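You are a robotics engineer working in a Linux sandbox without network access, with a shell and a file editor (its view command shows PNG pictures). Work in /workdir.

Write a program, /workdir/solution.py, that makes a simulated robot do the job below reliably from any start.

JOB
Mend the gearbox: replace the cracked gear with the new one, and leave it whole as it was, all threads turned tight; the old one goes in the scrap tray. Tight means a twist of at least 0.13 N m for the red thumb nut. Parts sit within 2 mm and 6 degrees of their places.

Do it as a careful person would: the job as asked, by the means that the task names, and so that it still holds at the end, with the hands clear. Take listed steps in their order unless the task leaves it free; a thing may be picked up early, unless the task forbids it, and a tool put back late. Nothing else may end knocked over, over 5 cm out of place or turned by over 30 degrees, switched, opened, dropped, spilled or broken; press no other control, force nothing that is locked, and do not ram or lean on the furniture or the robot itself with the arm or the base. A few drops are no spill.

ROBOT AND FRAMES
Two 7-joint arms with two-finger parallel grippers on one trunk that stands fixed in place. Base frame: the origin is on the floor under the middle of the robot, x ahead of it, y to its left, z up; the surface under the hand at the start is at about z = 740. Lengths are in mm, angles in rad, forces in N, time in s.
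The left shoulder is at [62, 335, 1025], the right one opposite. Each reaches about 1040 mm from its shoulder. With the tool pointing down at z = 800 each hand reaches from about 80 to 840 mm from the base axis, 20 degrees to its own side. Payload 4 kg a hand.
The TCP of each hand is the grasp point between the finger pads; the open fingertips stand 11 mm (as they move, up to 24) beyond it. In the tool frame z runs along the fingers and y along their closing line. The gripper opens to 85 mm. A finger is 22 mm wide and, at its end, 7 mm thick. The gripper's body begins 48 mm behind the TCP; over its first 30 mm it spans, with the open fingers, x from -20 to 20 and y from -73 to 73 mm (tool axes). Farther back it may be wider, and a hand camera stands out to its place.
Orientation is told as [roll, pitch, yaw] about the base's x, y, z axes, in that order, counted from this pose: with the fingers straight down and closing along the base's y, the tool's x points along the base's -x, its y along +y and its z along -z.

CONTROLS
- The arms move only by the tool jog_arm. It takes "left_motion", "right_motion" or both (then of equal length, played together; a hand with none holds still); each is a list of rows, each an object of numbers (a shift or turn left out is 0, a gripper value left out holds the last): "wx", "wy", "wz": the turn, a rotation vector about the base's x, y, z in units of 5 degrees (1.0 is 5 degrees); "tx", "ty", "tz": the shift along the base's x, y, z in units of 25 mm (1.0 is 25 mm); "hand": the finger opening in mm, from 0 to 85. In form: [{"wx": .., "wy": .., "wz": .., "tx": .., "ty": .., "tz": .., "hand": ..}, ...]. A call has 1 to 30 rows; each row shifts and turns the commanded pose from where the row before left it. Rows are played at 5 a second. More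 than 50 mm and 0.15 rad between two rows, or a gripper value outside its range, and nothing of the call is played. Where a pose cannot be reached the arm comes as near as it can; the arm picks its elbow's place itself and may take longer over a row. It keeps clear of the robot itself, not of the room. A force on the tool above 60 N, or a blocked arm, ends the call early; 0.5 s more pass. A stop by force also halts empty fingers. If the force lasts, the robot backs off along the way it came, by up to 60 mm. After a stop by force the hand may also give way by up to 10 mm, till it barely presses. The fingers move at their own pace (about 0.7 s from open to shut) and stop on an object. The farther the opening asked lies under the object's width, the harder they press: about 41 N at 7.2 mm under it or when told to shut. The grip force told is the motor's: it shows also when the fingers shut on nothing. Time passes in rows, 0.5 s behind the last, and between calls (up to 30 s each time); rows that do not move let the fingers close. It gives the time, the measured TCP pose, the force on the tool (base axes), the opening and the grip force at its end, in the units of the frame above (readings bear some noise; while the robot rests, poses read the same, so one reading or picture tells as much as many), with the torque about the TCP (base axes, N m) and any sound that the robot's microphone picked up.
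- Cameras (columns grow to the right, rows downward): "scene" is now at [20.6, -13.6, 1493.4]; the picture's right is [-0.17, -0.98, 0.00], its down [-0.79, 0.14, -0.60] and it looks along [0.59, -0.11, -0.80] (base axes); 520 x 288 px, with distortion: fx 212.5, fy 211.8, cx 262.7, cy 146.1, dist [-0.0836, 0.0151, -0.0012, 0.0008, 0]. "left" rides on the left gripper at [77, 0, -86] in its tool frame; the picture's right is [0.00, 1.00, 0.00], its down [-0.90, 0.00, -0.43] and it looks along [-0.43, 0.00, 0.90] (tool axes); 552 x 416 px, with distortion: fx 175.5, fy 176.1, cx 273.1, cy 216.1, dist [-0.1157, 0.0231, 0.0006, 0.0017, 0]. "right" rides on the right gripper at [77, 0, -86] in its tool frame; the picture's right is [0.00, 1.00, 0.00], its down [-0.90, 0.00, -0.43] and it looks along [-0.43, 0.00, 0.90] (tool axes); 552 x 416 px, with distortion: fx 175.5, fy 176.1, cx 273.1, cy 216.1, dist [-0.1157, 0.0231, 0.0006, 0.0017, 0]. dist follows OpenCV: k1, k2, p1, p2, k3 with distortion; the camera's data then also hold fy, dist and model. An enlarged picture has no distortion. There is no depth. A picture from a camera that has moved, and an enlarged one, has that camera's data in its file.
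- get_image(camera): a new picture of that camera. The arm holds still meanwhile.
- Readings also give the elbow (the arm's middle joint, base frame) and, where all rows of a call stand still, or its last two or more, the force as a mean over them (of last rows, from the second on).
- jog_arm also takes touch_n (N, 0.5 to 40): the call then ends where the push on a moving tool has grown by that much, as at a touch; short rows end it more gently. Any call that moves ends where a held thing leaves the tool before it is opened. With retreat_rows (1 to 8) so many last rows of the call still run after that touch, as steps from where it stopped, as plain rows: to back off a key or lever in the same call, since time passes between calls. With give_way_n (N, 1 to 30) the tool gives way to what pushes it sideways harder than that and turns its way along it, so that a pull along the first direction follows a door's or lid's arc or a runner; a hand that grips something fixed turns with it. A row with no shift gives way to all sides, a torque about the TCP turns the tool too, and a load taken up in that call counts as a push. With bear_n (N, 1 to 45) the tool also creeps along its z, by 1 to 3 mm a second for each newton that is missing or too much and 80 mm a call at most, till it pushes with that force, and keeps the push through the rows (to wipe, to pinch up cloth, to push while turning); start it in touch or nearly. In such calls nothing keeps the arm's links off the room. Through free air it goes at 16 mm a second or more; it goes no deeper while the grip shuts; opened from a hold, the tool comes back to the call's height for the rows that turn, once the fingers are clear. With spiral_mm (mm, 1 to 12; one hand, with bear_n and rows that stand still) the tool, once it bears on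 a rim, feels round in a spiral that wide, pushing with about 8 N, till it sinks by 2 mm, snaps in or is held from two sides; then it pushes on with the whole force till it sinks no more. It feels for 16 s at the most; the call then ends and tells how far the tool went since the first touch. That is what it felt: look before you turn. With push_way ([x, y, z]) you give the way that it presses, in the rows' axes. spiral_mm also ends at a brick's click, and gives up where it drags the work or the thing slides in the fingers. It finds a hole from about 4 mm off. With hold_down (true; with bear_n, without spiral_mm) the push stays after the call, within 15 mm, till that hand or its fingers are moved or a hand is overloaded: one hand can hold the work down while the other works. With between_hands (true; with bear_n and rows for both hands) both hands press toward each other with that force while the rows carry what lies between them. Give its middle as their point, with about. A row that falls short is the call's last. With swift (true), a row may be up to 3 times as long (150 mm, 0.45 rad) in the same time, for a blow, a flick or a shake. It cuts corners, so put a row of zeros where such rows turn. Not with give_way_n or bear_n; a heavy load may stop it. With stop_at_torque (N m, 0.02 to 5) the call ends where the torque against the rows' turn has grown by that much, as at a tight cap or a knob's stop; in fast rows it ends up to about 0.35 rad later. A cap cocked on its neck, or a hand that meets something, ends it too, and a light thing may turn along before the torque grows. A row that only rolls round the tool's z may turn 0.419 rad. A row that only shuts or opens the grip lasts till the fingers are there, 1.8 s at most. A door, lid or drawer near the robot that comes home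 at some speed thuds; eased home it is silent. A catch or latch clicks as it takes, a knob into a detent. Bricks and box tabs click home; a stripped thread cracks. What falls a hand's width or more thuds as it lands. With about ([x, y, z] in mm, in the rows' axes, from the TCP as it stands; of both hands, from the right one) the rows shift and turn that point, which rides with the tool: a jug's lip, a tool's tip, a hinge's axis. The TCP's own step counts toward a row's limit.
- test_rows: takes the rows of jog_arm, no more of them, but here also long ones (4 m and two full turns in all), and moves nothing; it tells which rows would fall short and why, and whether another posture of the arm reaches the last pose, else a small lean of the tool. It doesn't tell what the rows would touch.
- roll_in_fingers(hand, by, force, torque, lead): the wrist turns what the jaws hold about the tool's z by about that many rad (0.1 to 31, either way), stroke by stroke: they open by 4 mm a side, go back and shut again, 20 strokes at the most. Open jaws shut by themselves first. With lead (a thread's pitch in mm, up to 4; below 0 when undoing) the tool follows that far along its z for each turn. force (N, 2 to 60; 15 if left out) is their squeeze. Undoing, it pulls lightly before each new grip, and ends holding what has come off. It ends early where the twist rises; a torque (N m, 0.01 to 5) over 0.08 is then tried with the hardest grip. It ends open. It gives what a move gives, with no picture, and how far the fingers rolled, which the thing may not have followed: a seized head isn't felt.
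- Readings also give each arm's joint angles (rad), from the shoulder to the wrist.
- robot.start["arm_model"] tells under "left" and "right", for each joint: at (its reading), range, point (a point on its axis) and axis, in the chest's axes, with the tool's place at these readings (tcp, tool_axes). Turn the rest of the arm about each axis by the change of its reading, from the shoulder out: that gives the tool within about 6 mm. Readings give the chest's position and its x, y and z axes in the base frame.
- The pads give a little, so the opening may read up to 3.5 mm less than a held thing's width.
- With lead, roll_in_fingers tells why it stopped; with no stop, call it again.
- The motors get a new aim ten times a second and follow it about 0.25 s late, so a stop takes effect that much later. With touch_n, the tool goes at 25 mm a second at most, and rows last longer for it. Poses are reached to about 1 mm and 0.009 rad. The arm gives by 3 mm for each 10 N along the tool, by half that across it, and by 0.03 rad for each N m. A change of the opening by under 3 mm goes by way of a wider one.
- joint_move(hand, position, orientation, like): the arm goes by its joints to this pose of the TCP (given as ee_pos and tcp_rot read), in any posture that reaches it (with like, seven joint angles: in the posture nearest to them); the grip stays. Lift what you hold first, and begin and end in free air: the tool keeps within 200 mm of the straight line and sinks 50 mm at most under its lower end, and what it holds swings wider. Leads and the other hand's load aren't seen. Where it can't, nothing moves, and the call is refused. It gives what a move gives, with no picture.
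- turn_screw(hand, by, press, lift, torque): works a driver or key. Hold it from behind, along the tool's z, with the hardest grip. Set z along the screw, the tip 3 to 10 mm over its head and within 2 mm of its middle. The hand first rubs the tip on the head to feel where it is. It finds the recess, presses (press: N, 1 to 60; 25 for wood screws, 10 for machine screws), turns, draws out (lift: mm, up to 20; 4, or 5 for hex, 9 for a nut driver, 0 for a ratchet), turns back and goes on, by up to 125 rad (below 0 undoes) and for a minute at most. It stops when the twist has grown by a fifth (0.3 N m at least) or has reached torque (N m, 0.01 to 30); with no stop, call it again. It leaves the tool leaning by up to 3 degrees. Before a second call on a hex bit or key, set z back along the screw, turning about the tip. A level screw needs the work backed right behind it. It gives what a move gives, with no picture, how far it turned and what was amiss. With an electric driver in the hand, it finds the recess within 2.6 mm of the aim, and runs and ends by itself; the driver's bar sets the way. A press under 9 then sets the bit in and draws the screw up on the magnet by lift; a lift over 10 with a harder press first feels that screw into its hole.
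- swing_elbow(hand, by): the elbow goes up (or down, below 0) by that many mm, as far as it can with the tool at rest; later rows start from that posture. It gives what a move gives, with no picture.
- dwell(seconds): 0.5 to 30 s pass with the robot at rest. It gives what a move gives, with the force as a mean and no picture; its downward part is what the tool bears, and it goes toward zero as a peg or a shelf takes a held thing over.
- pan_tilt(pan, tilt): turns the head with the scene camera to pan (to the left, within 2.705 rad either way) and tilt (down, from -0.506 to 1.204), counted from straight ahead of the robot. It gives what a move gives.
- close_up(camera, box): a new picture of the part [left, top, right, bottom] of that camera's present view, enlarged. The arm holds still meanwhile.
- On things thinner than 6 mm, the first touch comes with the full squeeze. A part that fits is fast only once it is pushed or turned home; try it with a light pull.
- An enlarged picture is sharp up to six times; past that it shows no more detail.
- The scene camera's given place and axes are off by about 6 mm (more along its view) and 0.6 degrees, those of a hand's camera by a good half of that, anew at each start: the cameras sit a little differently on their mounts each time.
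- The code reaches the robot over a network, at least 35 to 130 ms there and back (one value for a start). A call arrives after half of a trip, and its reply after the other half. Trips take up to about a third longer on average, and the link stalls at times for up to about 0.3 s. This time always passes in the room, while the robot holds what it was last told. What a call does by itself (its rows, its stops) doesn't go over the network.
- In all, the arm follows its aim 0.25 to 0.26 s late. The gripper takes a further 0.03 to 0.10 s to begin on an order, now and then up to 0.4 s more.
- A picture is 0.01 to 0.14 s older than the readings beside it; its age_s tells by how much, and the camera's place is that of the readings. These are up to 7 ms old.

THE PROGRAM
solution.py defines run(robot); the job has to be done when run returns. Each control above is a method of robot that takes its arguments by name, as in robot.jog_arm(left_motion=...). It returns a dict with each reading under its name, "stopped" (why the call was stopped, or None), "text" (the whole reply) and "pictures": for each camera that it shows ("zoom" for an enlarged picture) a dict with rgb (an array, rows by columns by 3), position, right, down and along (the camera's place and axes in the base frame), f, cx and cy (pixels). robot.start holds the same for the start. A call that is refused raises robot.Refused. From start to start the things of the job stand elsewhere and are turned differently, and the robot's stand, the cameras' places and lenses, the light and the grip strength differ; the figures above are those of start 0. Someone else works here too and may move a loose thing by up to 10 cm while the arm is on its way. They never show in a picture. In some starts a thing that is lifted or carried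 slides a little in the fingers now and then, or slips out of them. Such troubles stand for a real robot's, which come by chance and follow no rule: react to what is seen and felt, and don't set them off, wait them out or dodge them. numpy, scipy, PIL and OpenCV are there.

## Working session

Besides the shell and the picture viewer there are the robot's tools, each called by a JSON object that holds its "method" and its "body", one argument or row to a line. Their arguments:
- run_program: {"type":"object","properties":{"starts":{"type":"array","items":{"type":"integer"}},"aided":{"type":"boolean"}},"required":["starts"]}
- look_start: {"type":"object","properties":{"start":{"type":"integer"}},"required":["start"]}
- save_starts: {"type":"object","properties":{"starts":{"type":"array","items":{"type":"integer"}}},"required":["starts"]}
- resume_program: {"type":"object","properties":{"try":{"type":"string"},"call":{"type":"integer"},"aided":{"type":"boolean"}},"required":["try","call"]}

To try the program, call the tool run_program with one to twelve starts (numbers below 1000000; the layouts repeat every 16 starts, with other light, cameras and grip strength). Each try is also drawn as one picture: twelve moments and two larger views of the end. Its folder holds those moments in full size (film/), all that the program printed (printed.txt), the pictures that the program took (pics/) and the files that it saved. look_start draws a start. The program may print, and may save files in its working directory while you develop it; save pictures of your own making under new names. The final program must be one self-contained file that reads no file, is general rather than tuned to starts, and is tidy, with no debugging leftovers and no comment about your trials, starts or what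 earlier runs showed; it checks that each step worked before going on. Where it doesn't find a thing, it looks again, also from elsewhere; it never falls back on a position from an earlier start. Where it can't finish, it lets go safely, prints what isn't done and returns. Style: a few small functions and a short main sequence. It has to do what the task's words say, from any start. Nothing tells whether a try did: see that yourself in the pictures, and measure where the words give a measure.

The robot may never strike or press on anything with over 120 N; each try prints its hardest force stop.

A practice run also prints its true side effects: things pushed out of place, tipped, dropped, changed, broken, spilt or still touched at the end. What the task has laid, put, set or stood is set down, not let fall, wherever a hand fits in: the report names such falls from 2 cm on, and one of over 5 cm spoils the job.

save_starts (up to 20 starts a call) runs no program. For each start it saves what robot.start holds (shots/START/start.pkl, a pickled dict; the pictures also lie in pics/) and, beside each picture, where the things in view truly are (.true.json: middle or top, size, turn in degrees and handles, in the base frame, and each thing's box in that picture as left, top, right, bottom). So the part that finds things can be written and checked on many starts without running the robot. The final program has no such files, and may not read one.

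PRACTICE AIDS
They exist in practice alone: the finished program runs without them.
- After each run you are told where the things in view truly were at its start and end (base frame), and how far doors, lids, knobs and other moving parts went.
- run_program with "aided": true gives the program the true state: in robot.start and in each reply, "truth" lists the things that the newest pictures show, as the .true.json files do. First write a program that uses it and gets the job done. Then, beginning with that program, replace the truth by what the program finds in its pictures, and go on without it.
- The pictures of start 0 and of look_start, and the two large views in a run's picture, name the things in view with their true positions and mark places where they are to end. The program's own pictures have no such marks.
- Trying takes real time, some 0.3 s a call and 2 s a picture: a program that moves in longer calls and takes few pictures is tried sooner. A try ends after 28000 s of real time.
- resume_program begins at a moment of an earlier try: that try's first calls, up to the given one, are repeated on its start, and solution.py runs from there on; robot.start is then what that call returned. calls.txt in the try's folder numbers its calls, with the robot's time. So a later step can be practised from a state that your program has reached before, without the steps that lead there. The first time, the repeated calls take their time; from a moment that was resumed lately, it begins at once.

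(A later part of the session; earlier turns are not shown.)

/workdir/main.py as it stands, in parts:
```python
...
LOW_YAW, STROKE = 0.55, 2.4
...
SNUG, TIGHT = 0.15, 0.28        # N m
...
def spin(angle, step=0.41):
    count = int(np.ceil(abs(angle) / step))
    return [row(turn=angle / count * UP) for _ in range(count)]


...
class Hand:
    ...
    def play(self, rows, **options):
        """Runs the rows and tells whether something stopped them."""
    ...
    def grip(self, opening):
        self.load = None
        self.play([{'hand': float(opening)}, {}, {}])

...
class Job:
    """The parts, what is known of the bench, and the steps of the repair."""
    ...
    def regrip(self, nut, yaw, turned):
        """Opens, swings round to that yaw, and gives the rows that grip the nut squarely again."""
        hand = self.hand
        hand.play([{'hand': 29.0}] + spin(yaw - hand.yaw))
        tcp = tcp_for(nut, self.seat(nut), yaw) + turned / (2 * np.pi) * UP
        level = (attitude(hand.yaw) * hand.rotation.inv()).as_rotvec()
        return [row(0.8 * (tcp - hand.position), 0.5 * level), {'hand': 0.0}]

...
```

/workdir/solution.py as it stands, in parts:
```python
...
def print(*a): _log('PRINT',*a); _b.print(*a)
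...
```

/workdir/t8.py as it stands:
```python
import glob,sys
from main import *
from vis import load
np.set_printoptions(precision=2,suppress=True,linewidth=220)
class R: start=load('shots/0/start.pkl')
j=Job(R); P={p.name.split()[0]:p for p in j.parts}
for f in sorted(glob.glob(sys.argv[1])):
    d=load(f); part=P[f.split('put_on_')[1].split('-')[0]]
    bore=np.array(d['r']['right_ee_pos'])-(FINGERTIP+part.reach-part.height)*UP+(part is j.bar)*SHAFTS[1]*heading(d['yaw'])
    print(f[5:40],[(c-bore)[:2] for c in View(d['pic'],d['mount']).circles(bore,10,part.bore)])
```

```bash
cd /workdir && cat > exp_nut_tail.py <<'E'

import builtins as _b
_L=open('log.txt','w',buffering=1)
def P(*a): _b.print(*a,file=_L)
def show(h,tag):
    r=h.reading
    P(tag,r['t'],r['right_ee_pos'],r['right_tcp_rot'],'F',r.get('right_mean force',r['right_contact_force']),'M',r['right_moment'],'w',r['right_grip_width'],r['right_finger_force'],r['stopped'] and r['stopped'][:50], [l for l in r['text'].split('\n') if 'rolled' in l or 'twist' in l or 'sound' in l])
def T(h,y):
    r=h.robot.close_up(camera='right',box=[230,215,316,300])
    P('    T',[(t['centre'],t['yaw'],t['tilt']) for t in r['truth'] if 'nut' in t['name'] and abs(t['centre'][1]-y)<20])
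def run(robot):
    job=Job(robot); h=job.hand
    job.origin=np.array([584.32,-59.96,740.06]); job.yaw=1.5694
    if robot.start['t']<800:
        nut=job.nuts[0]; y=-162
        T(h,y)
        h.play(job.regrip(nut,2.0,0)+[{},{}]); show(h,'grip'); T(h,y)
        for i in range(14):
            h.play(spin(-.08,.04)+[{},{},{}]); show(h,'turn'); T(h,y)
            if abs(h.reading['right_moment'][2])>.4: break
        h.grip(30); T(h,y)
    else:
        nut=job.nuts[1]; y=42; turned=0; rows=[]; start=5.7
        T(h,y)
        for i in range(26):
            if rows: h.play(rows+[{}]); show(h,'grip'); T(h,y)
            s=h.play(spin(-STROKE)+[{}],stop_at_torque=SNUG); show(h,'stroke%d'%i); T(h,y)
            turned+=LOW_YAW+STROKE-h.yaw
            rows=job.regrip(nut,LOW_YAW+STROKE,max(2*np.pi*start-turned,0))
E
cat main.py exp_nut_tail.py > solution.py
```

```text
(no output)
```

{"method": "resume_program", "body": {
  "try": "012_start16",
  "call": 346,
  "aided": true
}}

```text
start 16: the program ran to its end; ended at 766 s after 34 calls; force stops 0; side effects: none; picture: runs/013_start16/film.png
truly, at the start (base frame, mm): white gear middle [584.0, -26.0, 799.0], turned -90.0 degrees; new gear middle [476.0, -207.0, 749.0], turned 113.0 degrees; green gear middle [584.0, -103.0, 808.0], turned -90.0 degrees; bridge bar middle [584.0, -60.0, 826.0], turned -90.0 degrees; red thumb nut middle [584.0, 42.0, 836.0], turned -90.0 degrees; red thumb nut middle [584.0, -162.0, 836.0], turned -90.0 degrees; cracked gear middle [584.0, -64.0, 794.0], turned -90.0 degrees; scrap tray top [609.0, -295.0, 744.0], turned -94.0 degrees; motor pinion middle [584.0, 12.0, 781.0], turned to 0.0 degrees (shut 0.0, open 360.0); scrap tray middle [609.0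, -295.0, 754.0], turned -94.0 degrees
truly, at the end (base frame, mm): white gear middle [584.0, -26.0, 799.0], turned -72.0 degrees; new gear middle [584.0, -64.0, 794.0], turned 121.0 degrees; green gear middle [584.0, -102.0, 808.0], turned -74.0 degrees; bridge bar middle [585.0, -60.0, 826.0], turned -90.0 degrees; red thumb nut middle [485.0, 40.0, 746.0], turned -156.0 degrees; red thumb nut middle [584.0, -162.0, 836.0], turned -100.0 degrees; cracked gear middle [610.0, -295.0, 753.0], turned -90.0 degrees; scrap tray top [609.0, -295.0, 744.0], turned -94.0 degrees; scrap tray middle [609.0, -295.0, 754.0], turned -94.0 degrees; motor pinion middle [584.0, 12.0, 781.0], turned to -34.4 degrees (shut 0.0, open 360.0); gearbox leaflet middle [869.0, -71.0, 873.0], turned -78.0 degrees; black lead middle [442.0, 412.0, 743.0]; black plug middle [550.0, 457.0, 745.0], turned -90.0 degrees; blue lead middle [442.0, 572.0, 743.0]; black plug middle [550.0, 367.0, 745.0], turned -90.0 degrees; blue plug middle [550.0, 527.0, 745.0], turned -90.0 degrees
truly, parts that move: motor pinion turns from 0 (shut) to 360 (open) degrees: 0 at the start, -34.4 to 50.5 on the way, -34.4 at the end
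```

{"method": "resume_program", "body": {
  "try": "012_start16",
  "call": 464,
  "aided": true
}}

```text
start 16: the program ran to its end; ended at 1204 s after 129 calls; force stops 0; side effects: none; picture: runs/014_start16/film.png
truly, at the start (base frame, mm): white gear middle [584.0, -26.0, 799.0], turned -90.0 degrees; new gear middle [476.0, -207.0, 749.0], turned 113.0 degrees; green gear middle [584.0, -103.0, 808.0], turned -90.0 degrees; bridge bar middle [584.0, -60.0, 826.0], turned -90.0 degrees; red thumb nut middle [584.0, 42.0, 836.0], turned -90.0 degrees; red thumb nut middle [584.0, -162.0, 836.0], turned -90.0 degrees; cracked gear middle [584.0, -64.0, 794.0], turned -90.0 degrees; scrap tray top [609.0, -295.0, 744.0], turned -94.0 degrees; motor pinion middle [584.0, 12.0, 781.0], turned to 0.0 degrees (shut 0.0, open 360.0); scrap tray middle [609.0, -295.0, 754.0], turned -94.0 degrees
truly, at the end (base frame, mm): white gear middle [584.0, -26.0, 799.0], turned -72.0 degrees; new gear middle [584.0, -64.0, 794.0], turned 121.0 degrees; green gear middle [584.0, -102.0, 808.0], turned -74.0 degrees; brass sleeve middle [584.0, -65.0, 812.0], turned -44.0 degrees; bridge bar middle [585.0, -60.0, 826.0], turned -90.0 degrees; red thumb nut middle [584.0, 42.0, 836.0], turned 133.0 degrees; red thumb nut middle [584.0, -162.0, 836.0], turned -85.0 degrees; cracked gear middle [610.0, -295.0, 753.0], turned -90.0 degrees; scrap tray top [609.0, -295.0, 744.0], turned -94.0 degrees; motor pinion middle [584.0, 12.0, 781.0], turned to -34.4 degrees (shut 0.0, open 360.0); gearbox leaflet middle [869.0, -71.0, 873.0], turned -78.0 degrees; black plug middle [550.0, 367.0, 745.0], turned -90.0 degrees; scrap tray middle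 [609.0, -295.0, 754.0], turned -94.0 degrees; black lead middle [442.0, 412.0, 743.0]; black plug middle [550.0, 457.0, 745.0], turned -90.0 degrees; blue lead middle [442.0, 572.0, 743.0]
truly, parts that move: motor pinion turns from 0 (shut) to 360 (open) degrees: 0 at the start, -34.4 to 0 on the way, -34.4 at the end
```

```bash
cd /workdir; cut -c1-220 runs/013_start16/log.txt; echo; cut -c1-200 runs/014_start16/log.txt | sed 's/np.float64//g'
```

```text
    T [([584.0, -162.0, 836.0], -85.0, 0)]
grip 739.9 [583.7, -161.3, 856.3] [-0.002, -0.002, 2.002] F [0.98, 2.24, 0.42] M [0.04, -0.18, 0.12] w 18.3 38.7 None []
    T [([584.0, -162.0, 836.0], -85.0, 0)]
turn 741.6 [583.7, -161.3, 856.3] [-0.005, -0.004, 1.929] F [1.19, 2.39, 0.36] M [-0.01, -0.17, 0.1] w 18.3 39.0 None []
    T [([584.0, -162.0, 836.0], -89.0, 0)]
turn 743.4 [583.8, -161.3, 856.3] [-0.003, -0.004, 1.85] F [0.89, 2.9, 0.35] M [0.09, 0.0, 0.21] w 18.3 39.1 None []
    T [([584.0, -162.0, 836.0], -93.0, 0)]
turn 745.2 [583.9, -161.3, 856.3] [-0.002, -0.001, 1.77] F [0.38, 2.78, 0.31] M [-0.04, -0.28, 0.39] w 18.3 39.4 None []
    T [([584.0, -162.0, 836.0], -97.0, 0)]
turn 746.9 [584.0, -161.7, 856.3] [-0.004, -0.004, 1.69] F [1.12, 2.58, 0.12] M [0.09, 0.11, 0.31] w 19.1 39.1 None []
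    T [([584.0, -162.0, 836.0], -98.0, 0)]
turn 748.7 [584.1, -162.2, 856.1] [0.0, -0.003, 1.609] F [0.55, 0.92, -0.06] M [-0.05, 0.11, 0.29] w 19.0 38.9 None []
    T [([584.0, -162.0, 836.0], -98.0, 0)]
turn 750.5 [584.1, -162.3, 856.0] [0.0, -0.003, 1.522] F [0.26, 0.12, 0.5] M [0.01, 0.13, 0.18] w 19.7 38.3 None []
    T [([584.0, -162.0, 836.0], -99.0, 0)]
turn 752.3 [584.1, -162.2, 856.0] [0.0, -0.004, 1.445] F [0.1, 0.02, 0.4] M [-0.02, -0.14, 0.12] w 19.7 39.1 None []
    T [([584.0, -162.0, 836.0], -99.0, 0)]
turn 754.0 [584.0, -162.3, 856.0] [-0.002, -0.003, 1.365] F [2.11, -0.15, -0.04] M [0.02, 0.03, 0.05] w 19.7 38.7 None []
    T [([584.0, -162.0, 836.0], -99.0, 0)]
turn 755.8 [584.1, -162.1, 856.0] [0.002, -0.005, 1.28] F [1.59, 1.7, 0.26] M [0.14, 0.01, 0.01] w 19.0 38.9 None []
    T [([584.0, -162.0, 836.0], -99.0, 0)]
turn 757.6 [583.9, -162.5, 856.0] [0.0, -0.004, 1.201] F [-0.44, -0.22, 0.72] M [-0.05, -0.01, 0.04] w 19.0 38.7 None []
    T [([584.0, -162.0, 836.0], -99.0, 0)]
turn 759.3 [583.5, -162.7, 855.9] [0.0, -0.004, 1.113] F [-0.18, -0.1, 0.33] M [0.02, -0.18, -0.05] w 18.8 38.3 None []
    T [([584.0, -162.0, 836.0], -99.0, 0)]
turn 761.1 [583.6, -162.4, 855.9] [0.0, -0.004, 1.039] F [0.11, -0.38, 0.35] M [-0.09, -0.1, 0.07] w 18.0 38.3 None []
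    T [([584.0, -162.0, 836.0], -99.0, 0)]
turn 762.9 [583.7, -162.2, 855.9] [-0.002, -0.005, 0.97] F [0.95, 0.07, 0.37] M [0.1, 0.01, 0.24] w 18.3 38.9 None []
    T [([584.0, -162.0, 836.0], -100.0, 0)]
turn 764.6 [583.5, -162.4, 855.9] [0.001, -0.005, 0.888] F [-0.3, -0.22, 0.43] M [-0.13, -0.11, 0.4] w 18.6 38.9 None []
    T [([584.0, -162.0, 836.0], -100.0, 0)]
    T [([584.0, -162.0, 836.0], -100.0, 0)]

    T [([584.0, 42.0, 841.0], 171.0, 0)]
stroke0 1043.6 [584.5, 42.3, 863.1] [-0.005, -0.014, 0.243] F [5.0, 1.8, -3.6] M [0.01, -0.11, -0.03] w 18.2 38.4 None []
    T [([584.0, 42.0, 841.0], 35.0, 0)]
grip 1049.0 [583.3, 41.8, 861.7] [-0.005, -0.005, 2.952] F [-0.31, -1.13, 0.25] M [-0.05, -0.01, 0.03] w 19.8 39.0 None []
    T [([584.0, 42.0, 841.0], 35.0, 0)]
stroke1 1051.8 [584.5, 42.6, 861.5] [-0.009, -0.007, 0.546] F [2.3, -0.3, 0.4] M [0.03, -0.02, 0.01] w 19.8 38.7 None []
    T [([584.0, 42.0, 841.0], -103.0, 0)]
grip 1056.2 [583.8, 41.9, 861.2] [-0.003, -0.004, 2.958] F [-0.1, -0.93, 0.35] M [-0.02, 0.02, 0.0] w 19.7 39.0 None []
    T [([584.0, 42.0, 841.0], -103.0, 0)]
stroke2 1059.0 [584.2, 42.0, 860.9] [0.0, -0.003, 0.556] F [0.0, -0.3, 0.5] M [-0.04, -0.06, -0.01] w 19.7 38.7 None []
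    T [([584.0, 42.0, 840.0], 119.0, 0)]
grip 1063.4 [582.9, 42.2, 860.1] [0.0, 0.002, 2.953] F [-0.36, -2.28, -0.18] M [-0.15, 0.02, 0.03] w 19.7 39.1 None []
    T [([584.0, 42.0, 840.0], 119.0, 0)]
stroke3 1066.1 [584.5, 42.6, 860.1] [-0.003, -0.004, 0.541] F [2.8, -2.6, -0.1] M [-0.06, 0.0, -0.01] w 19.7 38.4 None []
    T [([584.0, 42.0, 840.0], -20.0, 0)]
grip 1070.7 [584.5, 41.8, 861.7] [0.0, 0.0, 2.96] F [1.19, -1.22, 1.53] M [-0.03, 0.01, 0.0] w 19.1 38.4 None []
    T [([584.0, 42.0, 840.0], -20.0, 0)]
stroke4 1073.5 [583.4, 41.5, 861.3] [0.003, 0.002, 0.553] F [-1.9, -3.1, -0.3] M [-0.05, 0.0, 0.0] w 19.1 38.9 None []
    T [([584.0, 42.0, 840.0], -159.0, 0)]
grip 1078.4 [584.2, 42.0, 861.1] [-0.002, -0.003, 2.951] F [0.88, 0.11, 1.18] M [-0.02, 0.01, 0.04] w 19.3 38.8 None []
    T [([584.0, 42.0, 840.0], -159.0, 0)]
stroke5 1081.1 [583.8, 42.0, 860.8] [-0.003, -0.005, 0.557] F [0.1, -0.4, 2.4] M [-0.01, -0.03, -0.05] w 18.6 38.9 None []
    T [([584.0, 42.0, 839.0], 63.0, 0)]
grip 1085.7 [584.0, 42.1, 860.6] [0.004, -0.003, 2.951] F [-0.25, -2.13, 1.52] M [-0.07, -0.02, -0.01] w 19.1 39.4 None []
    T [([584.0, 42.0, 839.0], 62.0, 0)]
stroke6 1088.5 [584.1, 42.1, 860.3] [-0.003, -0.006, 0.544] F [2.3, -1.1, 1.4] M [0.21, -0.04, -0.01] w 18.3 38.8 None []
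    T [([584.0, 42.0, 839.0], -78.0, 0)]
grip 1093.3 [584.0, 42.0, 859.5] [0.004, 0.002, 2.955] F [0.11, -0.79, 0.49] M [-0.01, -0.01, -0.01] w 17.9 38.8 None []
    T [([584.0, 42.0, 839.0], -79.0, 0)]
stroke7 1096.0 [584.1, 42.0, 859.2] [-0.002, -0.005, 0.553] F [-0.1, -1.0, 0.2] M [-0.05, 0.03, -0.02] w 17.9 38.7 None []
    T [([584.0, 42.0, 839.0], 144.0, 0)]
grip 1100.6 [584.4, 41.8, 859.0] [0.0, -0.001, 2.949] F [-0.25, -0.23, -0.19] M [-0.02, 0.01, 0.0] w 18.2 39.0 None []
    T [([584.0, 42.0, 839.0], 144.0, 0)]
stroke8 1103.4 [583.7, 41.9, 858.4] [0.0, 0.002, 0.546] F [-0.5, -3.4, 0.6] M [0.11, 0.02, -0.02] w 17.9 38.8 None []
    T [([584.0, 42.0, 839.0], 8.0, 0)]
grip 1108.9 [584.4, 42.0, 858.3] [0.0, -0.004, 2.957] F [-0.2, -0.54, 0.07] M [-0.01, -0.02, 0.0] w 18.7 38.6 None []
    T [([584.0, 42.0, 839.0], 8.0, 0)]
stroke9 1111.6 [583.7, 41.9, 857.9] [0.0, 0.002, 0.546] F [-0.3, -2.5, -0.4] M [-0.06, -0.02, -0.04] w 18.7 38.6 None []
    T [([584.0, 42.0, 838.0], -128.0, 0)]
grip 1116.2 [584.0, 42.0, 857.8] [0.002, 0.005, 2.956] F [-0.32, -1.47, 0.05] M [-0.05, 0.03, 0.03] w 19.1 39.1 None []
    T [([584.0, 42.0, 838.0], -128.0, 0)]
stroke10 1119.0 [583.7, 41.9, 857.5] [0.0, 0.003, 0.554] F [-2.6, -3.8, 0.7] M [-0.12, 0.0, -0.01] w 18.2 38.7 None []
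    T [([584.0, 42.0, 838.0], 97.0, 0)]
grip 1124.8 [584.1, 42.0, 858.1] [0.001, 0.0, 2.957] F [-0.93, -1.99, 0.56] M [0.0, 0.0, 0.06] w 18.3 38.9 None []
    T [([584.0, 42.0, 838.0], 98.0, 0)]
stroke11 1127.6 [583.7, 41.9, 857.8] [-0.002, -0.002, 0.552] F [-0.4, -0.7, 0.0] M [0.05, -0.1, -0.01] w 18.3 38.8 None []
    T [([584.0, 42.0, 838.0], -38.0, 0)]
grip 1132.3 [585.0, 42.0, 857.6] [0.002, 0.0, 2.955] F [0.66, -2.3, 0.94] M [-0.04, -0.04, -0.01] w 18.3 39.2 None []
    T [([584.0, 42.0, 838.0], -37.0, 0)]
stroke12 1135.1 [583.3, 41.6, 857.2] [-0.004, 0.004, 0.551] F [-3.3, -3.7, 2.5] M [-0.1, 0.04, 0.01] w 18.3 38.8 None []
    T [([584.0, 42.0, 837.0], -173.0, 0)]
grip 1140.7 [584.3, 41.9, 857.3] [0.004, 0.0, 2.948] F [-1.33, -2.65, 0.95] M [0.02, 0.07, -0.01] w 18.1 38.6 None []
    T [([584.0, 42.0, 837.0], -172.0, 0)]
stroke13 1143.5 [583.6, 41.8, 856.9] [-0.003, 0.004, 0.553] F [-0.8, -3.0, 1.0] M [0.03, 0.17, 0.02] w 18.1 39.5 None []
    T [([584.0, 42.0, 837.0], 53.0, 0)]
grip 1148.2 [584.5, 41.8, 856.4] [-0.003, -0.001, 2.948] F [-0.15, -0.03, 0.25] M [0.1, 0.03, 0.0] w 18.4 38.7 None []
    T [([584.0, 42.0, 837.0], 53.0, 0)]
stroke14 1151.0 [583.7, 41.8, 856.1] [0.0, -0.001, 0.546] F [-0.5, -0.3, 0.2] M [-0.09, 0.03, 0.01] w 18.4 38.8 None []
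    T [([584.0, 42.0, 837.0], -83.0, 0)]
grip 1155.6 [585.1, 41.8, 856.9] [0.0, 0.003, 2.955] F [-0.33, -1.55, 1.56] M [0.0, 0.04, 0.02] w 18.3 38.6 None []
    T [([584.0, 42.0, 837.0], -83.0, 0)]
stroke15 1158.3 [583.4, 41.5, 856.6] [0.002, -0.002, 0.665] F [0.4, 0.7, 0.7] M [-0.19, -0.06, -0.07] w 18.0 38.8 stopped in row 7 (right hand): the torque grew by  []
    T [([584.0, 42.0, 836.0], 150.0, 0)]
grip 1162.9 [584.6, 41.8, 857.3] [0.0, 0.002, 2.953] F [2.29, 1.18, 2.18] M [-0.1, -0.03, 0.05] w 18.4 38.3 None []
    T [([584.0, 42.0, 836.0], 150.0, 0)]
stroke16 1164.0 [584.4, 41.8, 857.3] [0.002, 0.002, 2.801] F [1.3, 0.8, 0.2] M [-0.09, -0.02, -0.14] w 17.8 38.5 stopped in row 2 (right hand): the torque grew by  []
    T [([584.0, 42.0, 836.0], 139.0, 0)]
grip 1167.0 [584.9, 41.8, 856.0] [0.003, -0.002, 2.957] F [-0.66, -1.61, 0.67] M [-0.17, 0.05, -0.05] w 18.6 38.6 None []
    T [([584.0, 42.0, 836.0], 139.0, 0)]
stroke17 1168.2 [584.4, 41.9, 855.8] [0.002, 0.0, 2.774] F [0.5, -1.0, -0.2] M [-0.01, -0.16, -0.2] w 18.0 38.3 stopped in row 2 (right hand): the torque grew by  []
    T [([584.0, 42.0, 836.0], 136.0, 0)]
grip 1171.1 [584.3, 41.9, 856.2] [-0.003, -0.002, 2.951] F [0.06, 1.08, 0.35] M [-0.13, -0.02, 0.03] w 18.9 38.7 None []
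    T [([584.0, 42.0, 836.0], 136.0, 0)]
stroke18 1172.3 [584.6, 41.7, 856.3] [-0.003, -0.002, 2.705] F [0.4, 1.2, 0.3] M [-0.15, -0.02, -0.16] w 18.3 38.7 stopped in row 2 (right hand): the torque grew by  []
    T [([584.0, 42.0, 836.0], 132.0, 0)]
grip 1175.3 [584.8, 41.7, 855.4] [-0.007, -0.003, 2.953] F [0.34, -0.32, 0.44] M [0.09, 0.01, 0.0] w 19.1 38.6 None []
    T [([584.0, 42.0, 836.0], 133.0, 0)]
stroke19 1176.4 [585.5, 41.5, 854.8] [-0.003, -0.003, 2.92] F [2.1, 0.9, -0.2] M [-0.02, -0.12, -0.06] w 18.1 38.2 stopped in row 1 (right hand): the torque grew by  []
    T [([584.0, 42.0, 836.0], 143.0, 0)]
grip 1179.4 [585.0, 41.7, 856.7] [-0.003, -0.005, 2.953] F [-0.45, -2.07, 1.42] M [-0.12, 0.05, -0.04] w 18.2 38.9 None []
    T [([584.0, 42.0, 836.0], 144.0, 0)]
stroke20 1180.5 [584.8, 41.7, 856.7] [-0.002, -0.005, 2.855] F [0.7, -0.6, 0.7] M [-0.19, -0.06, -0.07] w 18.0 38.4 stopped in row 2 (right hand): the torque grew by  []
    T [([584.0, 42.0, 836.0], 141.0, 0)]
grip 1183.4 [584.3, 41.9, 856.7] [-0.011, -0.005, 2.957] F [0.85, 1.11, 0.46] M [-0.05, -0.1, -0.03] w 19.0 39.2 None []
    T [([584.0, 42.0, 836.0], 141.0, 0)]
stroke21 1184.5 [584.2, 42.0, 856.7] [-0.004, -0.007, 2.803] F [0.9, 1.0, 1.3] M [-0.13, -0.11, -0.08] w 18.1 38.8 stopped in row 2 (right hand): the torque grew by  []
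    T [([584.0, 42.0, 836.0], 138.0, 0)]
grip 1187.6 [583.2, 42.1, 856.3] [-0.003, -0.003, 2.953] F [-1.87, -0.23, 0.09] M [-0.09, 0.04, -0.06] w 18.7 39.0 None []
    T [([584.0, 42.0, 836.0], 138.0, 0)]
stroke22 1188.8 [584.0, 41.9, 856.2] [-0.003, -0.007, 2.705] F [-0.2, 1.3, -0.1] M [-0.14, -0.05, -0.16] w 18.3 38.8 stopped in row 2 (right hand): the torque grew by  []
    T [([584.0, 42.0, 836.0], 132.0, 0)]
grip 1192.7 [584.8, 41.7, 856.5] [-0.007, -0.01, 2.956] F [-0.02, 0.01, 0.49] M [-0.06, 0.08, -0.12] w 19.4 38.6 None []
    T [([584.0, 42.0, 836.0], 132.0, 0)]
stroke23 1193.9 [584.7, 41.4, 856.4] [-0.011, -0.014, 2.637] F [0.2, 0.9, -0.6] M [-0.23, 0.0, -0.06] w 18.1 38.4 stopped in row 2 (right hand): the torque grew by  []
    T [([584.0, 42.0, 836.0], 128.0, 0)]
grip 1196.9 [583.8, 41.8, 855.3] [-0.005, -0.005, 2.956] F [-1.66, -1.07, 0.19] M [0.02, 0.14, -0.02] w 19.6 38.4 None []
    T [([584.0, 42.0, 836.0], 128.0, 0)]
stroke24 1198.1 [585.0, 41.4, 854.7] [-0.003, -0.004, 2.782] F [1.1, -1.2, -0.7] M [0.06, -0.08, -0.18] w 17.6 39.6 stopped in row 2 (right hand): the torque grew by  []
    T [([584.0, 42.0, 836.0], 136.0, 0)]
grip 1201.1 [585.0, 41.9, 856.6] [-0.004, -0.004, 2.951] F [-0.72, -2.0, 1.31] M [-0.27, 0.04, -0.07] w 19.1 38.6 None []
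    T [([584.0, 42.0, 836.0], 136.0, 0)]
stroke25 1202.3 [584.4, 42.0, 856.5] [0.0, -0.005, 2.718] F [0.3, -0.6, 0.8] M [-0.23, 0.0, -0.14] w 18.0 38.5 stopped in row 2 (right hand): the torque grew by  []
    T [([584.0, 42.0, 836.0], 133.0, 0)]
```

```bash
cd /workdir && for d in runs/00[2-9]* runs/010*; do echo "$d $(ls $d | grep -c pkl) $(wc -l < $d/printed.txt) $( [ -f $d/log.txt ] && wc -l < $d/log.txt) $(grep -c -i 'tight\|roll' $d/printed.txt $d/log.txt 2>/dev/null | tr '\n' ' ')"; done; grep -h -A3 -B3 "^tight" runs/011_start{1,3,4}/log.txt | cut -c1-230 | sed 's/np.float64//g'
```

```text
runs/002_start0 0 3  runs/002_start0/printed.txt:0 
runs/003_start0 0 92  runs/003_start0/printed.txt:0 
runs/004_start0 0 22  runs/004_start0/printed.txt:4 
runs/005_start0 0 30  runs/005_start0/printed.txt:0 
runs/006_start0 0 35  runs/006_start0/printed.txt:3 
runs/007_start0 53 151  runs/007_start0/printed.txt:0 
runs/007_start2 53 164  runs/007_start2/printed.txt:0 
runs/007_start9 53 159  runs/007_start9/printed.txt:0 
runs/008_start0 16 1 72 runs/008_start0/printed.txt:0 runs/008_start0/log.txt:0 
runs/008_start2 11 1 32 runs/008_start2/printed.txt:0 runs/008_start2/log.txt:0 
runs/008_start5 11 1 36 runs/008_start5/printed.txt:0 runs/008_start5/log.txt:0 
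runs/008_start9 11 1 39 runs/008_start9/printed.txt:0 runs/008_start9/log.txt:0 
runs/009_start0 110 0 431 runs/009_start0/printed.txt:0 runs/009_start0/log.txt:4 
runs/009_start2 60 1 223 runs/009_start2/printed.txt:0 runs/009_start2/log.txt:0 
runs/009_start9 111 0 423 runs/009_start9/printed.txt:0 runs/009_start9/log.txt:4 
runs/010_start0 3 0 75 runs/010_start0/printed.txt:0 runs/010_start0/log.txt:24 
runs/010_start9 3 26 77 runs/010_start9/printed.txt:0 runs/010_start9/log.txt:24 
```

```bash
cd /workdir && cat runs/006_start0/printed.txt | cut -c1-260 | sed 's/np.float64//g'; echo; grep -h -A2 -B4 "^tight" runs/009_start{0,9}/log.txt | cut -c1-230 | sed 's/np.float64//g'; echo;  cut -c1-250 runs/010_start0/log.txt | sed 's/np.float64//g'
```

```text
go t 3.2 [449.0, 400.0, 1101.1] [-0.001, 0.0, 0.0] F [-0.17, 0.63, 0.17] M [0.01, -0.04, 0.02] w 85.3 0.0  
go t 6.9 [584.9, -161.9, 930.2] [0.0, -0.002, 1.569] F [0.05, 0.11, -0.09] M [0.01, 0.01, 0.01] w 34.4 0.0  
go t 8.3 [582.7, -161.9, 855.8] [0.0, -0.002, 1.569] F [0.2, -0.22, -0.95] M [0.02, 0.0, 0.02] w 34.4 0.0  
fine t 9.3 [584.9, -162.0, 856.3] [0.0, -0.002, 1.569] F [0.5, -0.3, 0.6] M [0.05, 0.0, 0.02] w 34.4 0.1  
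fine t 10.4 [583.8, -162.0, 856.1] [0.0, -0.002, 1.569] F [0.4, -0.4, 0.5] M [0.02, 0.03, -0.02] w 34.4 0.1  
roll {'by': -25.0, 'lead': -1.0, 'force': 30} t 72.7 [583.8, -162.1, 859.0] [0.001, -0.007, 0.53] F [-0.05, 0.07, 0.0] M [-0.03, 0.02, -0.01] w 29.2 0.1  ['fingers rolled: -14.661', 'strokes: 5']
roll {'by': -25.0, 'lead': -1.0, 'force': 30} t 141.3 [584.4, -162.3, 860.8] [0.012, -0.004, 0.53] F [-0.1, -0.13, 0.0] M [0.01, 0.03, -0.01] w 29.2 0.0  ['fingers rolled: -12.566', 'strokes: 5']
roll {'by': -25.0, 'lead': -1.0, 'force': 30} t 207.9 [583.2, -161.9, 868.5] [0.004, 0.002, 0.529] F [-0.1, -0.2, 0.1] M [0.03, 0.02, 0.0] w 19.7 40.4 it has come off its thread and is still held ['fingers rolled: -12.566', 'strokes: 5', 'stopped: it has come 
up t 209.1 [583.2, -161.5, 890.1] [0.002, 0.002, 0.529] F [0.6, 0.5, 0.5] M [0.02, 0.0, -0.01] w 19.7 40.6  
go t 211.7 [507.6, -6.2, 889.8] [0.001, 0.003, 1.377] F [-0.6, 0.5, 0.3] M [-0.06, -0.01, 0.01] w 19.7 40.5  ['right hand out of reach, approached as far as the arm can: row 8 (row 8: joint 7 at its end (1 is at the shoulder); short by 16.0 mm and 0.087 rad)']
[('red thumb nut', [584.0, 42.0, 836.0], -90.0, 0), ('red thumb nut', [508.0, -6.0, 868.0], 76.0, 1)]
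go t 212.7 [504.3, -2.4, 875.4] [0.002, -0.002, 1.398] F [0.0, -0.2, -0.4] M [0.02, 0.02, 0.02] w 19.7 41.0  ['right hand out of reach, approached as far as the arm can: row 1 (row 1: joint 7 at its end (1 is at the shoulder); short by 15.0 mm and 0.035 rad)']
Traceback (most recent call last):
  File "solution.py", line 69, in run
    park(a,xy,766,20,'nut')
    ~~~~^^^^^^^^^^^^^^^^^^^
  File "solution.py", line 54, in park
    a.go([*xy,z+8],Y); down(a,z-3); a.grip(w+14); T(a,name); up(a,z+50); T(a,name,(200,160,346,290)); up(a,890)
                       ~~~~^^^^^^^
  File "solution.py", line 49, in down
    a.jog(a.rows([0,0,z-a.p[2]],step=3),'down',touch_n=n)
    ~~~~~^^^^^^^^^^^^^^^^^^^^^^^^^^^^^^^^^^^^^^^^^^^^^^^^
  File "solution.py", line 16, in jog
    s.r=s.robot.jog_arm(**{s.h+'_motion':rows},**k); s.show(tag); return s.r
        ~~~~~~~~~~~~~~~^^^^^^^^^^^^^^^^^^^^^^^^^^^^
Refused: the rows must be a list of 1 to 30 entries

back 622.7 [583.8, -162.0, 855.1] [0.012, 0.009, 2.801] F [ 0.3 -0.5 -0.3] M [0.01, -0.02, 0.0] w 28.9 0.0 j7 -0.826 el [ 347 -287 1328] 
screw 624.5 [583.6, -161.7, 855.3] [0.007, 0.004, 2.66] F [ 0.3  0.  -0.1] M [-0.09, -0.09, 0.01] w 18.1 40.5 j7 -0.897 el [ 343 -271 1332] ['stopped in row 4 (right hand): the torque grew by the amount asked; the commanded pose i
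   T snug nut [([480.0, 130.0, 746.0], -156.0, 0), ([584.0, -162.0, 836.0], -97.0, 0)]
rest 625.9 [583.7, -161.7, 855.3] [0.007, 0.002, 2.66] F [-0.2 -0.2  0.2] M [-0.14, -0.05, 0.02] w 18.1 40.8 j7 -0.895 el [ 339 -275 1332] 
tight 629.3 [583.8, -161.7, 855.3] [0.005, -0.002, 2.49] F [-1.2  0.   1. ] M [-0.08, -0.1, -0.02] w 18.1 40.9 j7 -1.033 el [ 342 -265 1330] ['stopped in row 10 (right hand): the torque grew by the amount asked; the commanded pose
rest 630.5 [583.7, -161.7, 855.2] [0.005, -0.002, 2.492] F [-0.2 -0.2  0.4] M [0.04, 0.0, 0.02] w 18.1 40.4 j7 -1.031 el [ 342 -265 1330] 
   T tight nut [([480.0, 130.0, 746.0], -156.0, 0), ([584.0, -162.0, 836.0], -106.0, 0)]
--
back 760.4 [584.1, 43.1, 855.9] [0.005, 0.004, 2.799] F [ 0.1  0.5 -0.5] M [0.0, 0.01, -0.03] w 29.1 0.1 j7 -1.073 el [ 366 -160 1261] 
screw 764.0 [583.9, 41.8, 854.8] [0.004, -0.004, 0.545] F [ 0.2 -0.6 -0.9] M [-0.01, 0.15, -0.01] w 18.1 40.5 j7 -2.7 el [ 273    4 1170] ['stopped in row 8 (right hand): the torque grew by the amount asked; the commanded pose is 
   T snug nut [([584.0, 42.0, 836.0], -83.0, 0), ([584.0, -162.0, 836.0], -106.0, 0)]
rest 765.4 [583.9, 41.9, 854.8] [0.004, -0.004, 0.545] F [ 0.1  0.  -0.1] M [-0.15, -0.03, 0.01] w 18.1 40.3 j7 -2.7 el [ 273    4 1170] 
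tight 769.7 [583.9, 41.9, 854.7] [0.002, -0.004, 0.314] F [-0.3  0.2  0.2] M [-0.01, -0.16, -0.03] w 18.1 40.9 j7 -2.93 el [ 271    4 1166] ['stopped in row 13 (right hand): the torque grew by the amount asked; the commanded pose 
rest 770.9 [583.8, 41.9, 854.7] [0.002, -0.004, 0.316] F [0.4 0.5 0.1] M [-0.07, 0.06, 0.07] w 18.1 40.8 j7 -2.929 el [ 271    4 1166] 
   T tight nut [([584.0, 42.0, 836.0], -95.0, 0), ([584.0, -162.0, 836.0], -106.0, 0)]
--
back 609.8 [483.5, -160.8, 854.6] [0.002, 0.0, 2.801] F [ 0.1  0.3 -0.2] M [-0.02, -0.01, -0.01] w 28.8 0.1 j7 -0.831 el [ 283 -276 1381] 
screw 612.5 [484.2, -161.8, 855.1] [0.0, -0.012, 1.277] F [1.4 1.5 0.4] M [-0.17, -0.01, 0.06] w 17.9 49.1 j7 -1.583 el [ 227 -100 1335] ['stopped in row 7 (right hand): the torque grew by the amount asked; the commanded pose is n
   T snug nut [([380.0, 130.0, 746.0], -157.0, 0), ([484.0, -162.0, 837.0], -40.0, 0)]
rest 613.8 [484.2, -161.9, 855.0] [0.002, -0.017, 1.281] F [0.1 0.5 0.4] M [-0.02, 0.02, 0.04] w 17.9 50.0 j7 -1.578 el [ 227 -100 1334] 
tight 620.2 [484.2, -161.9, 854.9] [0.0, -0.012, 0.778] F [ 0.1 -0.2 -0.7] M [-0.02, -0.04, 0.02] w 17.9 49.3 j7 -2.016 el [ 221  -77 1321] 
rest 621.4 [484.3, -161.9, 854.9] [0.001, -0.012, 0.778] F [-0.   0.5  0.4] M [-0.13, -0.04, 0.04] w 17.9 49.6 j7 -2.014 el [ 222  -77 1322] 
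   T tight nut [([380.0, 130.0, 746.0], -157.0, 0), ([484.0, -162.0, 837.0], -68.0, 0)]
--
back 742.6 [484.7, 41.8, 855.2] [0.002, -0.014, 2.805] F [ 0.7 -0.5  0.7] M [0.0, -0.01, 0.03] w 28.8 0.1 j7 -1.196 el [ 315 -172 1319] 
screw 744.5 [483.8, 42.2, 855.0] [-0.001, -0.017, 2.522] F [1.6 0.  0.7] M [0.07, -0.01, -0.02] w 18.1 50.0 j7 -1.349 el [ 291 -146 1324] ['stopped in row 4 (right hand): the torque grew by the amount asked; the commanded pose is 
   T snug nut [([484.0, 42.0, 837.0], 31.0, 0), ([484.0, -162.0, 837.0], -68.0, 0)]
rest 745.8 [483.8, 42.2, 855.0] [0.0, -0.017, 2.524] F [0.4 0.2 0.2] M [-0.05, 0.08, 0.02] w 18.1 49.9 j7 -1.347 el [ 292 -149 1323] 
tight 751.8 [483.9, 42.4, 854.9] [0.0, -0.014, 2.026] F [0.3 0.5 0.9] M [-0.01, -0.03, -0.01] w 18.1 49.9 j7 -1.77 el [ 277 -132 1330] 
rest 753.0 [483.9, 42.4, 854.9] [0.002, -0.016, 2.028] F [0.1 0.2 0.1] M [-0.12, -0.05, -0.01] w 18.1 49.9 j7 -1.768 el [ 277 -132 1330] 
   T tight nut [([484.0, 42.0, 837.0], 3.0, 0), ([484.0, -162.0, 837.0], -68.0, 0)]

go 4.8 [378.8, 419.0, 1120.0] [0.0, 0.0, 0.0] F [0.1 0.4 0.1] M [0.01, 0.03, 0.01] w 85.3 0.0 j7 3.056 el [  63  454 1428] 
go 7.8 [582.9, -161.1, 901.1] [-0.001, 0.003, 1.573] F [ 0.2 -0.5  0.3] M [0.07, -0.02, 0.0] w 30.1 0.2 j7 -1.672 el [ 300 -196 1344] 
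go 9.1 [584.1, -163.2, 855.6] [-0.002, 0.004, 1.569] F [-1.2 -0.6 -0.6] M [0.0, 0.03, 0.0] w 30.1 0.0 j7 -1.649 el [ 316 -188 1326] 
fine 10.1 [584.2, -161.7, 855.8] [-0.002, 0.004, 1.571] F [ 0.4  0.1 -0.3] M [0.01, 0.01, 0.0] w 30.1 0.0 j7 -1.653 el [ 315 -188 1326] 
grip 11.9 [583.9, -161.8, 855.8] [0.0, 0.004, 1.571] F [-0.8  0.   0.3] M [0.02, 0.14, -0.02] w 19.4 40.6 j7 -1.651 el [ 315 -189 1326] 
loosen 12.8 [583.9, -161.9, 855.8] [-0.001, 0.0, 1.606] F [-1.2 -2.5  1.1] M [0.06, -0.08, -0.03] w 19.4 40.8 j7 -1.62 el [ 320 -193 1328] 
MZ 0.04 [-0.03, -0.03]
loosen 14.6 [583.9, -161.8, 855.8] [-0.002, 0.004, 1.644] F [-1.  -3.2  0. ] M [0.04, -0.01, -0.05] w 19.4 41.1 j7 -1.59 el [ 315 -192 1328] 
MZ 0.08 [-0.05, 0.0]
loosen 16.2 [583.9, -161.8, 855.8] [0.0, 0.004, 1.69] F [-0.6 -2.8  0.5] M [-0.05, 0.07, -0.02] w 19.4 40.7 j7 -1.552 el [ 318 -195 1331] 
MZ 0.12 [-0.02, 0.05]
loosen 17.9 [583.9, -161.8, 855.8] [-0.001, 0.002, 1.726] F [-3.3 -3.1  1.1] M [-0.14, -0.01, -0.01] w 19.4 40.6 j7 -1.518 el [ 318 -194 1329] 
MZ 0.16 [-0.01, 0.04]
loosen 19.5 [583.9, -161.8, 855.8] [0.002, 0.0, 1.766] F [-3.  -2.   0.2] M [0.06, -0.03, -0.03] w 19.4 41.0 j7 -1.484 el [ 318 -197 1330] 
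MZ 0.2 [-0.03, 0.01]
 21.4 [583.8, -161.8, 855.9] [0.004, 0.003, 2.372] F [-3.2 -2.8  1.1] M [-0.17, 0.0, 0.01] w 19.4 40.9 j7 -1.171 el [ 339 -269 1334] 
 22.5 [583.9, -161.9, 855.8] [0.002, -0.003, 1.81] F [-2.4 -0.3  2. ] M [0.01, 0.02, -0.03] w 19.4 40.9 j7 -1.478 el [ 323 -209 1334] 
tighten 23.3 [583.9, -161.9, 855.8] [0.001, -0.003, 1.761] F [-1.6 -1.6 -0.2] M [-0.01, -0.06, 0.0] w 19.4 41.0 j7 -1.52 el [ 324 -211 1333] 
MZ 0.19 [0.0, 0.0, -0.02]
tighten 25.8 [583.9, -161.8, 855.8] [0.002, -0.002, 1.712] F [-0.2 -1.1 -0.1] M [0.03, 0.05, 0.01] w 19.4 41.0 j7 -1.564 el [ 320 -207 1330] 
MZ 0.14 [0.01, 0.01, -0.06]
tighten 28.3 [583.9, -161.9, 855.8] [0.002, -0.002, 1.663] F [-0.8 -0.5  0.6] M [-0.07, -0.14, 0.01] w 19.4 40.6 j7 -1.606 el [ 321 -203 1330] 
MZ 0.09 [0.01, 0.0, 0.03]
tighten 30.8 [583.9, -161.8, 855.8] [0.0, 0.0, 1.612] F [-2.3 -1.   0.5] M [0.03, 0.01, 0.03] w 19.4 40.5 j7 -1.649 el [ 320 -201 1330] 
MZ 0.04 [0.03, 0.01, -0.03]
tighten 33.2 [583.9, -161.8, 855.7] [0.002, 0.0, 1.564] F [-2.9 -1.6  1. ] M [0.02, -0.01, 0.06] w 19.4 40.5 j7 -1.691 el [ 319 -199 1330] 
MZ -0.01 [0.06, 0.03, -0.05]
tighten 35.7 [583.9, -161.8, 855.7] [0.002, 0.002, 1.515] F [-0.9 -1.9  0.4] M [-0.03, 0.08, 0.07] w 19.4 41.1 j7 -1.735 el [ 321 -196 1327] 
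MZ -0.06 [0.07, -0.01, -0.01]
tighten 38.2 [583.9, -161.8, 855.7] [0.002, 0.0, 1.466] F [-1.9 -3.6  0.3] M [-0.05, 0.06, 0.0] w 19.4 40.8 j7 -1.773 el [ 319 -195 1329] 
MZ -0.11 [0.0, -0.05, 0.02]
tighten 40.8 [584.0, -161.8, 855.7] [0.004, 0.0, 1.419] F [-2.5 -3.2  0.1] M [0.04, -0.09, 0.06] w 19.4 40.7 j7 -1.813 el [ 318 -192 1326] 
MZ -0.16 [0.06, 0.01, 0.03]
tighten 43.2 [584.0, -161.8, 855.6] [0.004, 0.003, 1.363] F [-2.9 -2.6  0.7] M [0.09, 0.14, 0.11] w 19.4 41.1 j7 -1.864 el [ 315 -190 1325] 
MZ -0.21 [0.11, 0.06, 0.05]
tighten 45.8 [584.0, -161.7, 855.6] [0.003, 0.003, 1.318] F [-2.3 -3.1 -1. ] M [-0.06, 0.02, 0.09] w 19.4 41.0 j7 -1.902 el [ 317 -189 1325] 
MZ -0.26 [0.09, -0.01, 0.02]
tighten 48.3 [583.9, -161.8, 855.6] [0.0, -0.004, 1.26] F [-1.7 -1.9  0.5] M [-0.05, -0.07, 0.07] w 19.4 40.8 j7 -1.944 el [ 317 -186 1326] 
MZ -0.31 [0.07, -0.01, 0.01]
tighten 50.7 [583.9, -161.8, 855.5] [0.0, 0.0, 1.216] F [ 0.1 -2.4 -1.1] M [0.03, 0.08, 0.07] w 19.4 40.7 j7 -1.984 el [ 315 -183 1327] 
MZ -0.36 [0.07, 0.08, 0.01]
tighten 53.2 [584.0, -161.8, 855.5] [0.0, 0.001, 1.169] F [-2.  -2.2  0.6] M [0.04, -0.03, 0.13] w 19.4 40.6 j7 -2.025 el [ 316 -181 1326] 
MZ -0.41 [0.13, 0.12, 0.01]
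tighten 55.7 [584.1, -161.8, 855.5] [0.004, 0.001, 1.12] F [-4.8 -2.3  1.1] M [-0.05, -0.11, 0.16] w 19.4 40.5 j7 -2.066 el [ 314 -183 1322] 
MZ -0.46 [0.16, 0.12, 0.04]
tighten 58.2 [584.0, -161.7, 855.4] [0.001, 0.003, 1.068] F [-3.7 -1.1  2.1] M [-0.05, 0.1, 0.16] w 19.4 41.2 j7 -2.114 el [ 312 -179 1322] 
MZ -0.51 [0.16, 0.02, 0.01]
tighten 60.7 [584.0, -161.8, 855.4] [0.001, -0.002, 1.016] F [-4.  -2.   1.4] M [-0.09, -0.04, 0.14] w 19.4 40.6 j7 -2.154 el [ 312 -173 1325] 
MZ -0.56 [0.14, -0.02, 0.01]
tighten 63.2 [584.0, -161.8, 855.3] [0.0, -0.002, 0.97] F [ 1.3 -0.8 -0.7] M [0.04, 0.13, 0.16] w 19.4 40.8 j7 -2.192 el [ 315 -177 1322] 
MZ -0.61 [0.16, 0.13, 0.08]
tighten 65.8 [583.9, -161.7, 855.3] [0.0, 0.0, 0.914] F [-0.1 -2.   0.5] M [0.0, 0.04, 0.21] w 19.4 41.0 j7 -2.241 el [ 314 -170 1323] 
MZ -0.66 [0.21, 0.07, 0.05]
tighten 69.0 [584.0, -161.6, 855.1] [0.0, 0.002, 0.866] F [ 0.1 -0.3 -0.1] M [-0.04, -0.12, 0.17] w 19.4 41.7 j7 -2.283 el [ 310 -172 1321] 
MZ -0.71 [0.17, -0.04, 0.08]
tighten 72.2 [584.1, -161.6, 855.1] [0.002, 0.001, 0.822] F [ 0.4 -0.2 -3.9] M [0.04, -0.06, 0.16] w 19.2 40.9 j7 -2.32 el [ 313 -168 1322] 
MZ -0.76 [0.16, 0.02, -0.04]
tighten 74.8 [584.2, -161.6, 854.9] [0.001, 0.002, 0.766] F [-2.   0.3 -4.9] M [0.03, 0.02, 0.13] w 19.2 40.5 j7 -2.368 el [ 314 -165 1317] 
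MZ -0.81 [0.13, 0.13, 0.05]
tighten 77.3 [584.3, -161.5, 854.8] [0.0, -0.002, 0.717] F [-0.4  0.  -4.7] M [-0.06, 0.04, 0.04] w 19.2 41.4 j7 -2.409 el [ 312 -161 1318] 
MZ -0.86 [0.04, 0.06, -0.01]
   T x nut [([584.0, 42.0, 836.0], -90.0, 0), ([584.0, -162.0, 836.0], -127.0, 0)]
grip 81.7 [584.8, -161.6, 853.8] [0.004, -0.002, 0.714] F [-0.4  0.  -0.3] M [0.03, 0.03, 0.04] w 29.8 0.1 j7 -2.41 el [ 312 -161 1322] 
up 83.3 [585.0, -162.3, 902.2] [0.003, -0.002, 0.712] F [-0.3  0.6  0.4] M [0.02, 0.01, 0.04] w 29.8 0.0 j7 -2.438 el [ 294 -173 1337] 
go 85.3 [583.4, 43.7, 900.2] [0.0, 0.0, 1.569] F [-0.1 -0.3  0.4] M [-0.02, -0.01, 0.0] w 29.8 0.1 j7 -2.049 el [ 311 -103 1271] 
go 86.6 [583.5, 41.4, 855.7] [0.0, 0.0, 1.576] F [-0.3 -0.1  0.1] M [-0.01, 0.01, 0.03] w 29.8 0.0 j7 -2.025 el [ 318  -99 1263] 
fine 87.6 [583.8, 41.8, 855.9] [0.0, 0.0, 1.576] F [-0.3  0.3 -0.4] M [0.02, 0.03, -0.03] w 29.8 0.0 j7 -2.025 el [ 320  -96 1262] 
grip 89.2 [584.1, 41.5, 856.1] [-0.002, 0.0, 1.576] F [-0.  -0.   0.2] M [-0.01, -0.05, -0.01] w 19.5 40.6 j7 -2.025 el [ 317  -94 1263] 
 90.6 [584.5, 41.7, 856.2] [0.0, 0.0, 2.58] F [ 0.1  0.  -0.5] M [-0.09, -0.06, 0.05] w 19.5 41.0 j7 -1.349 el [ 376 -176 1256] 
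roll {'by': 2.0, 'lead': 1.0, 'force': 30, 'torque': 0.2} 104.5 [584.2, 42.4, 856.0] [0.0, -0.007, 0.934] F [-0.  -0.1  0. ] M [0.01, -0.01, -0.01] w 29.2 0.0 j7 -2.815 el [ 342 -133 1268] ['fingers rolled: 1.169', 'strokes: 3', 'stopped: the twist a
   T x nut [([584.0, 42.0, 836.0], -120.0, 0), ([584.0, -162.0, 836.0], -127.0, 0)]
roll {'by': 2.0, 'lead': 1.0, 'force': 30, 'torque': 0.2} 122.7 [583.9, 43.0, 856.2] [-0.002, -0.007, 1.855] F [ 0.1 -0.1 -0.2] M [-0.01, 0.02, -0.01] w 29.6 0.0 j7 -1.967 el [ 357 -154 1263] ['fingers rolled: 0.017', 'strokes: 2', 'stopped: the twis
   T x nut [([584.0, 42.0, 836.0], -135.0, 0), ([584.0, -162.0, 836.0], -127.0, 0)]
level 124.2 [583.6, 42.7, 855.9] [-0.003, 0.002, 2.573] F [ 0.4 -0.9 -0.7] M [0.04, 0.0, -0.01] w 29.6 0.0 j7 -1.335 el [ 369 -171 1263] 
up 125.6 [583.2, 43.1, 900.0] [-0.002, 0.002, 2.569] F [ 0.1 -0.5  0.4] M [0.0, 0.01, 0.0] w 29.6 0.1 j7 -1.321 el [ 359 -173 1274] 
```

```bash
cd /workdir && cat t7.py; ls runs/011_start1 | tr '\n' ' '; python3 t8.py 'runs/012*/*sits_true*.pkl'; nproc
```

```text
import glob,pickle,time
from main import *
from vis import load,tr,calib
np.set_printoptions(precision=2,suppress=True,linewidth=220)
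for run in sorted(glob.glob('runs/011*')):
    ds=[load(f) for f in sorted(glob.glob(run+'/00[13]*pkl'))]; c=at_height(tr(ds[0],'bridge')[0],740)
    B=[]
    for d in ds:
        rgb,P=View(d['pic'],np.zeros(6)).plan(c,520,4); rgb=cv2.blur(rgb,(3,3))+3; B.append((rgb[...,2]-rgb[...,0])/rgb.max(2))
    B=np.max(B,0); x,y=(P-c)[...,0],(P-c)[...,1]
    mat=(x>-230)&(x<-50)&(y>40)&(y<290); box=(abs(x)<20)&(abs(y)<100); wall=(abs(x+50)<150)&(y<-450)&(y>-500); lf=(x>200)&(x<260)&(abs(y)<50)
    print(run[-7:],'mat',np.percentile(B[mat],[.5,10,50,90]),'box',np.percentile(B[box],[50,90,99]),'wall',np.percentile(B[wall],[50,99]),'leaflet',np.percentile(B[lf],[50,99]))
001_survey.pkl 002_surveyz.pkl 003_survey.pkl 004_surveyz.pkl 005_cal.pkl 006_cal.pkl 007_cal.pkl 008_cal.pkl 009_cal.pkl 010_cal.pkl 011_cal.pkl 012_cal.pkl 013_nutR.pkl 014_nutL.pkl 015_nut_x.pkl 016_nut_x.pkl 017_nut_x.pkl 018_survey.pkl 019_new_top.pkl 020_new_near.pkl 021_new_held.pkl 022_new_lifted.pkl 023_new_carried.pkl 024_new_lowered.pkl 025_new_top.pkl 026_new_near.pkl 027_new_held.pkl 028_new_lifted.pkl 029_new_carried.pkl 030_new_lowered.pkl 031_new_top.pkl 032_new_near.pkl 033_new_held.pkl 034_new_lifted.pkl 035_new_carried.pkl 036_new_lowered.pkl 037_new_top.pkl 038_new_near.pkl 039_new_held.pkl 040_new_lifted.pkl 041_new_carried.pkl 042_new_lowered.pkl 043_new_top.pkl 044_new_near.pkl 045_new_held.pkl 046_new_lifted.pkl 047_new_carried.pkl 048_new_lowered.pkl 049_new_top.pkl 050_new_near.pkl 051_new_held.pkl 052_new_lifted.pkl 053_new_carried.pkl 054_new_lowered.pkl 055_new_top.pkl 056_new_near.pkl 057_new_held.pkl 058_new_lifted.pkl 059_new_carried.pkl 060_new_lowered.pkl 061_new_top.pkl 062_new_near.pkl 063_new_held.pkl 064_new_lifted.pkl 065_new_carried.pkl 066_new_lowered.pkl calls.txt film film.png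 log.txt pics printed.txt solution.py 012_start16/019_put_on_new-g-sits_t [array([-0.26,  1.05])]
012_start16/021_put_on_green-g-sits [array([-0.24,  1.06])]
012_start16/023_put_on_sleeve-g-sit [array([-0.1 ,  0.36]), array([0.62, 8.71])]
012_start16/025_put_on_bar-g-sits_t [array([-0.01,  1.35])]
012_start16/027_put_on_thumb-g-sits [array([-0.16,  1.23])]
012_start16/029_put_on_thumb-g-sits [array([ 0.62, -0.58])]
012_start16/030_put_on_thumb-g-sits [array([0.01, 0.91])]
012_start20/020_put_on_new-g-sits_t []
012_start20/022_put_on_new-g-sits_t []
012_start20/024_put_on_new-g-sits_t []
012_start20/026_put_on_new-g-sits_t []
012_start20/028_put_on_new-g-sits_t []
012_start22/019_put_on_new-g-sits_t [array([-0.52,  1.88])]
012_start22/021_put_on_green-g-sits [array([-0.58,  2.76]), array([-9.34, -8.75])]
012_start22/023_put_on_green-g-sits [array([-0.4 ,  1.15])]
012_start22/025_put_on_sleeve-g-sit [array([-4.66, -7.3 ])]
012_start22/027_put_on_sleeve-g-sit [array([-4.54, -7.66])]
012_start22/029_put_on_sleeve-g-sit [array([-4.71, -7.42])]
012_start22/031_put_on_sleeve-g-sit [array([-4.89, -8.29]), array([-0.94,  9.63])]
012_start22/033_put_on_sleeve-g-sit [array([-4.71, -6.65])]
012_start22/035_put_on_sleeve-g-sit [array([-4.58, -7.71])]
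2
```

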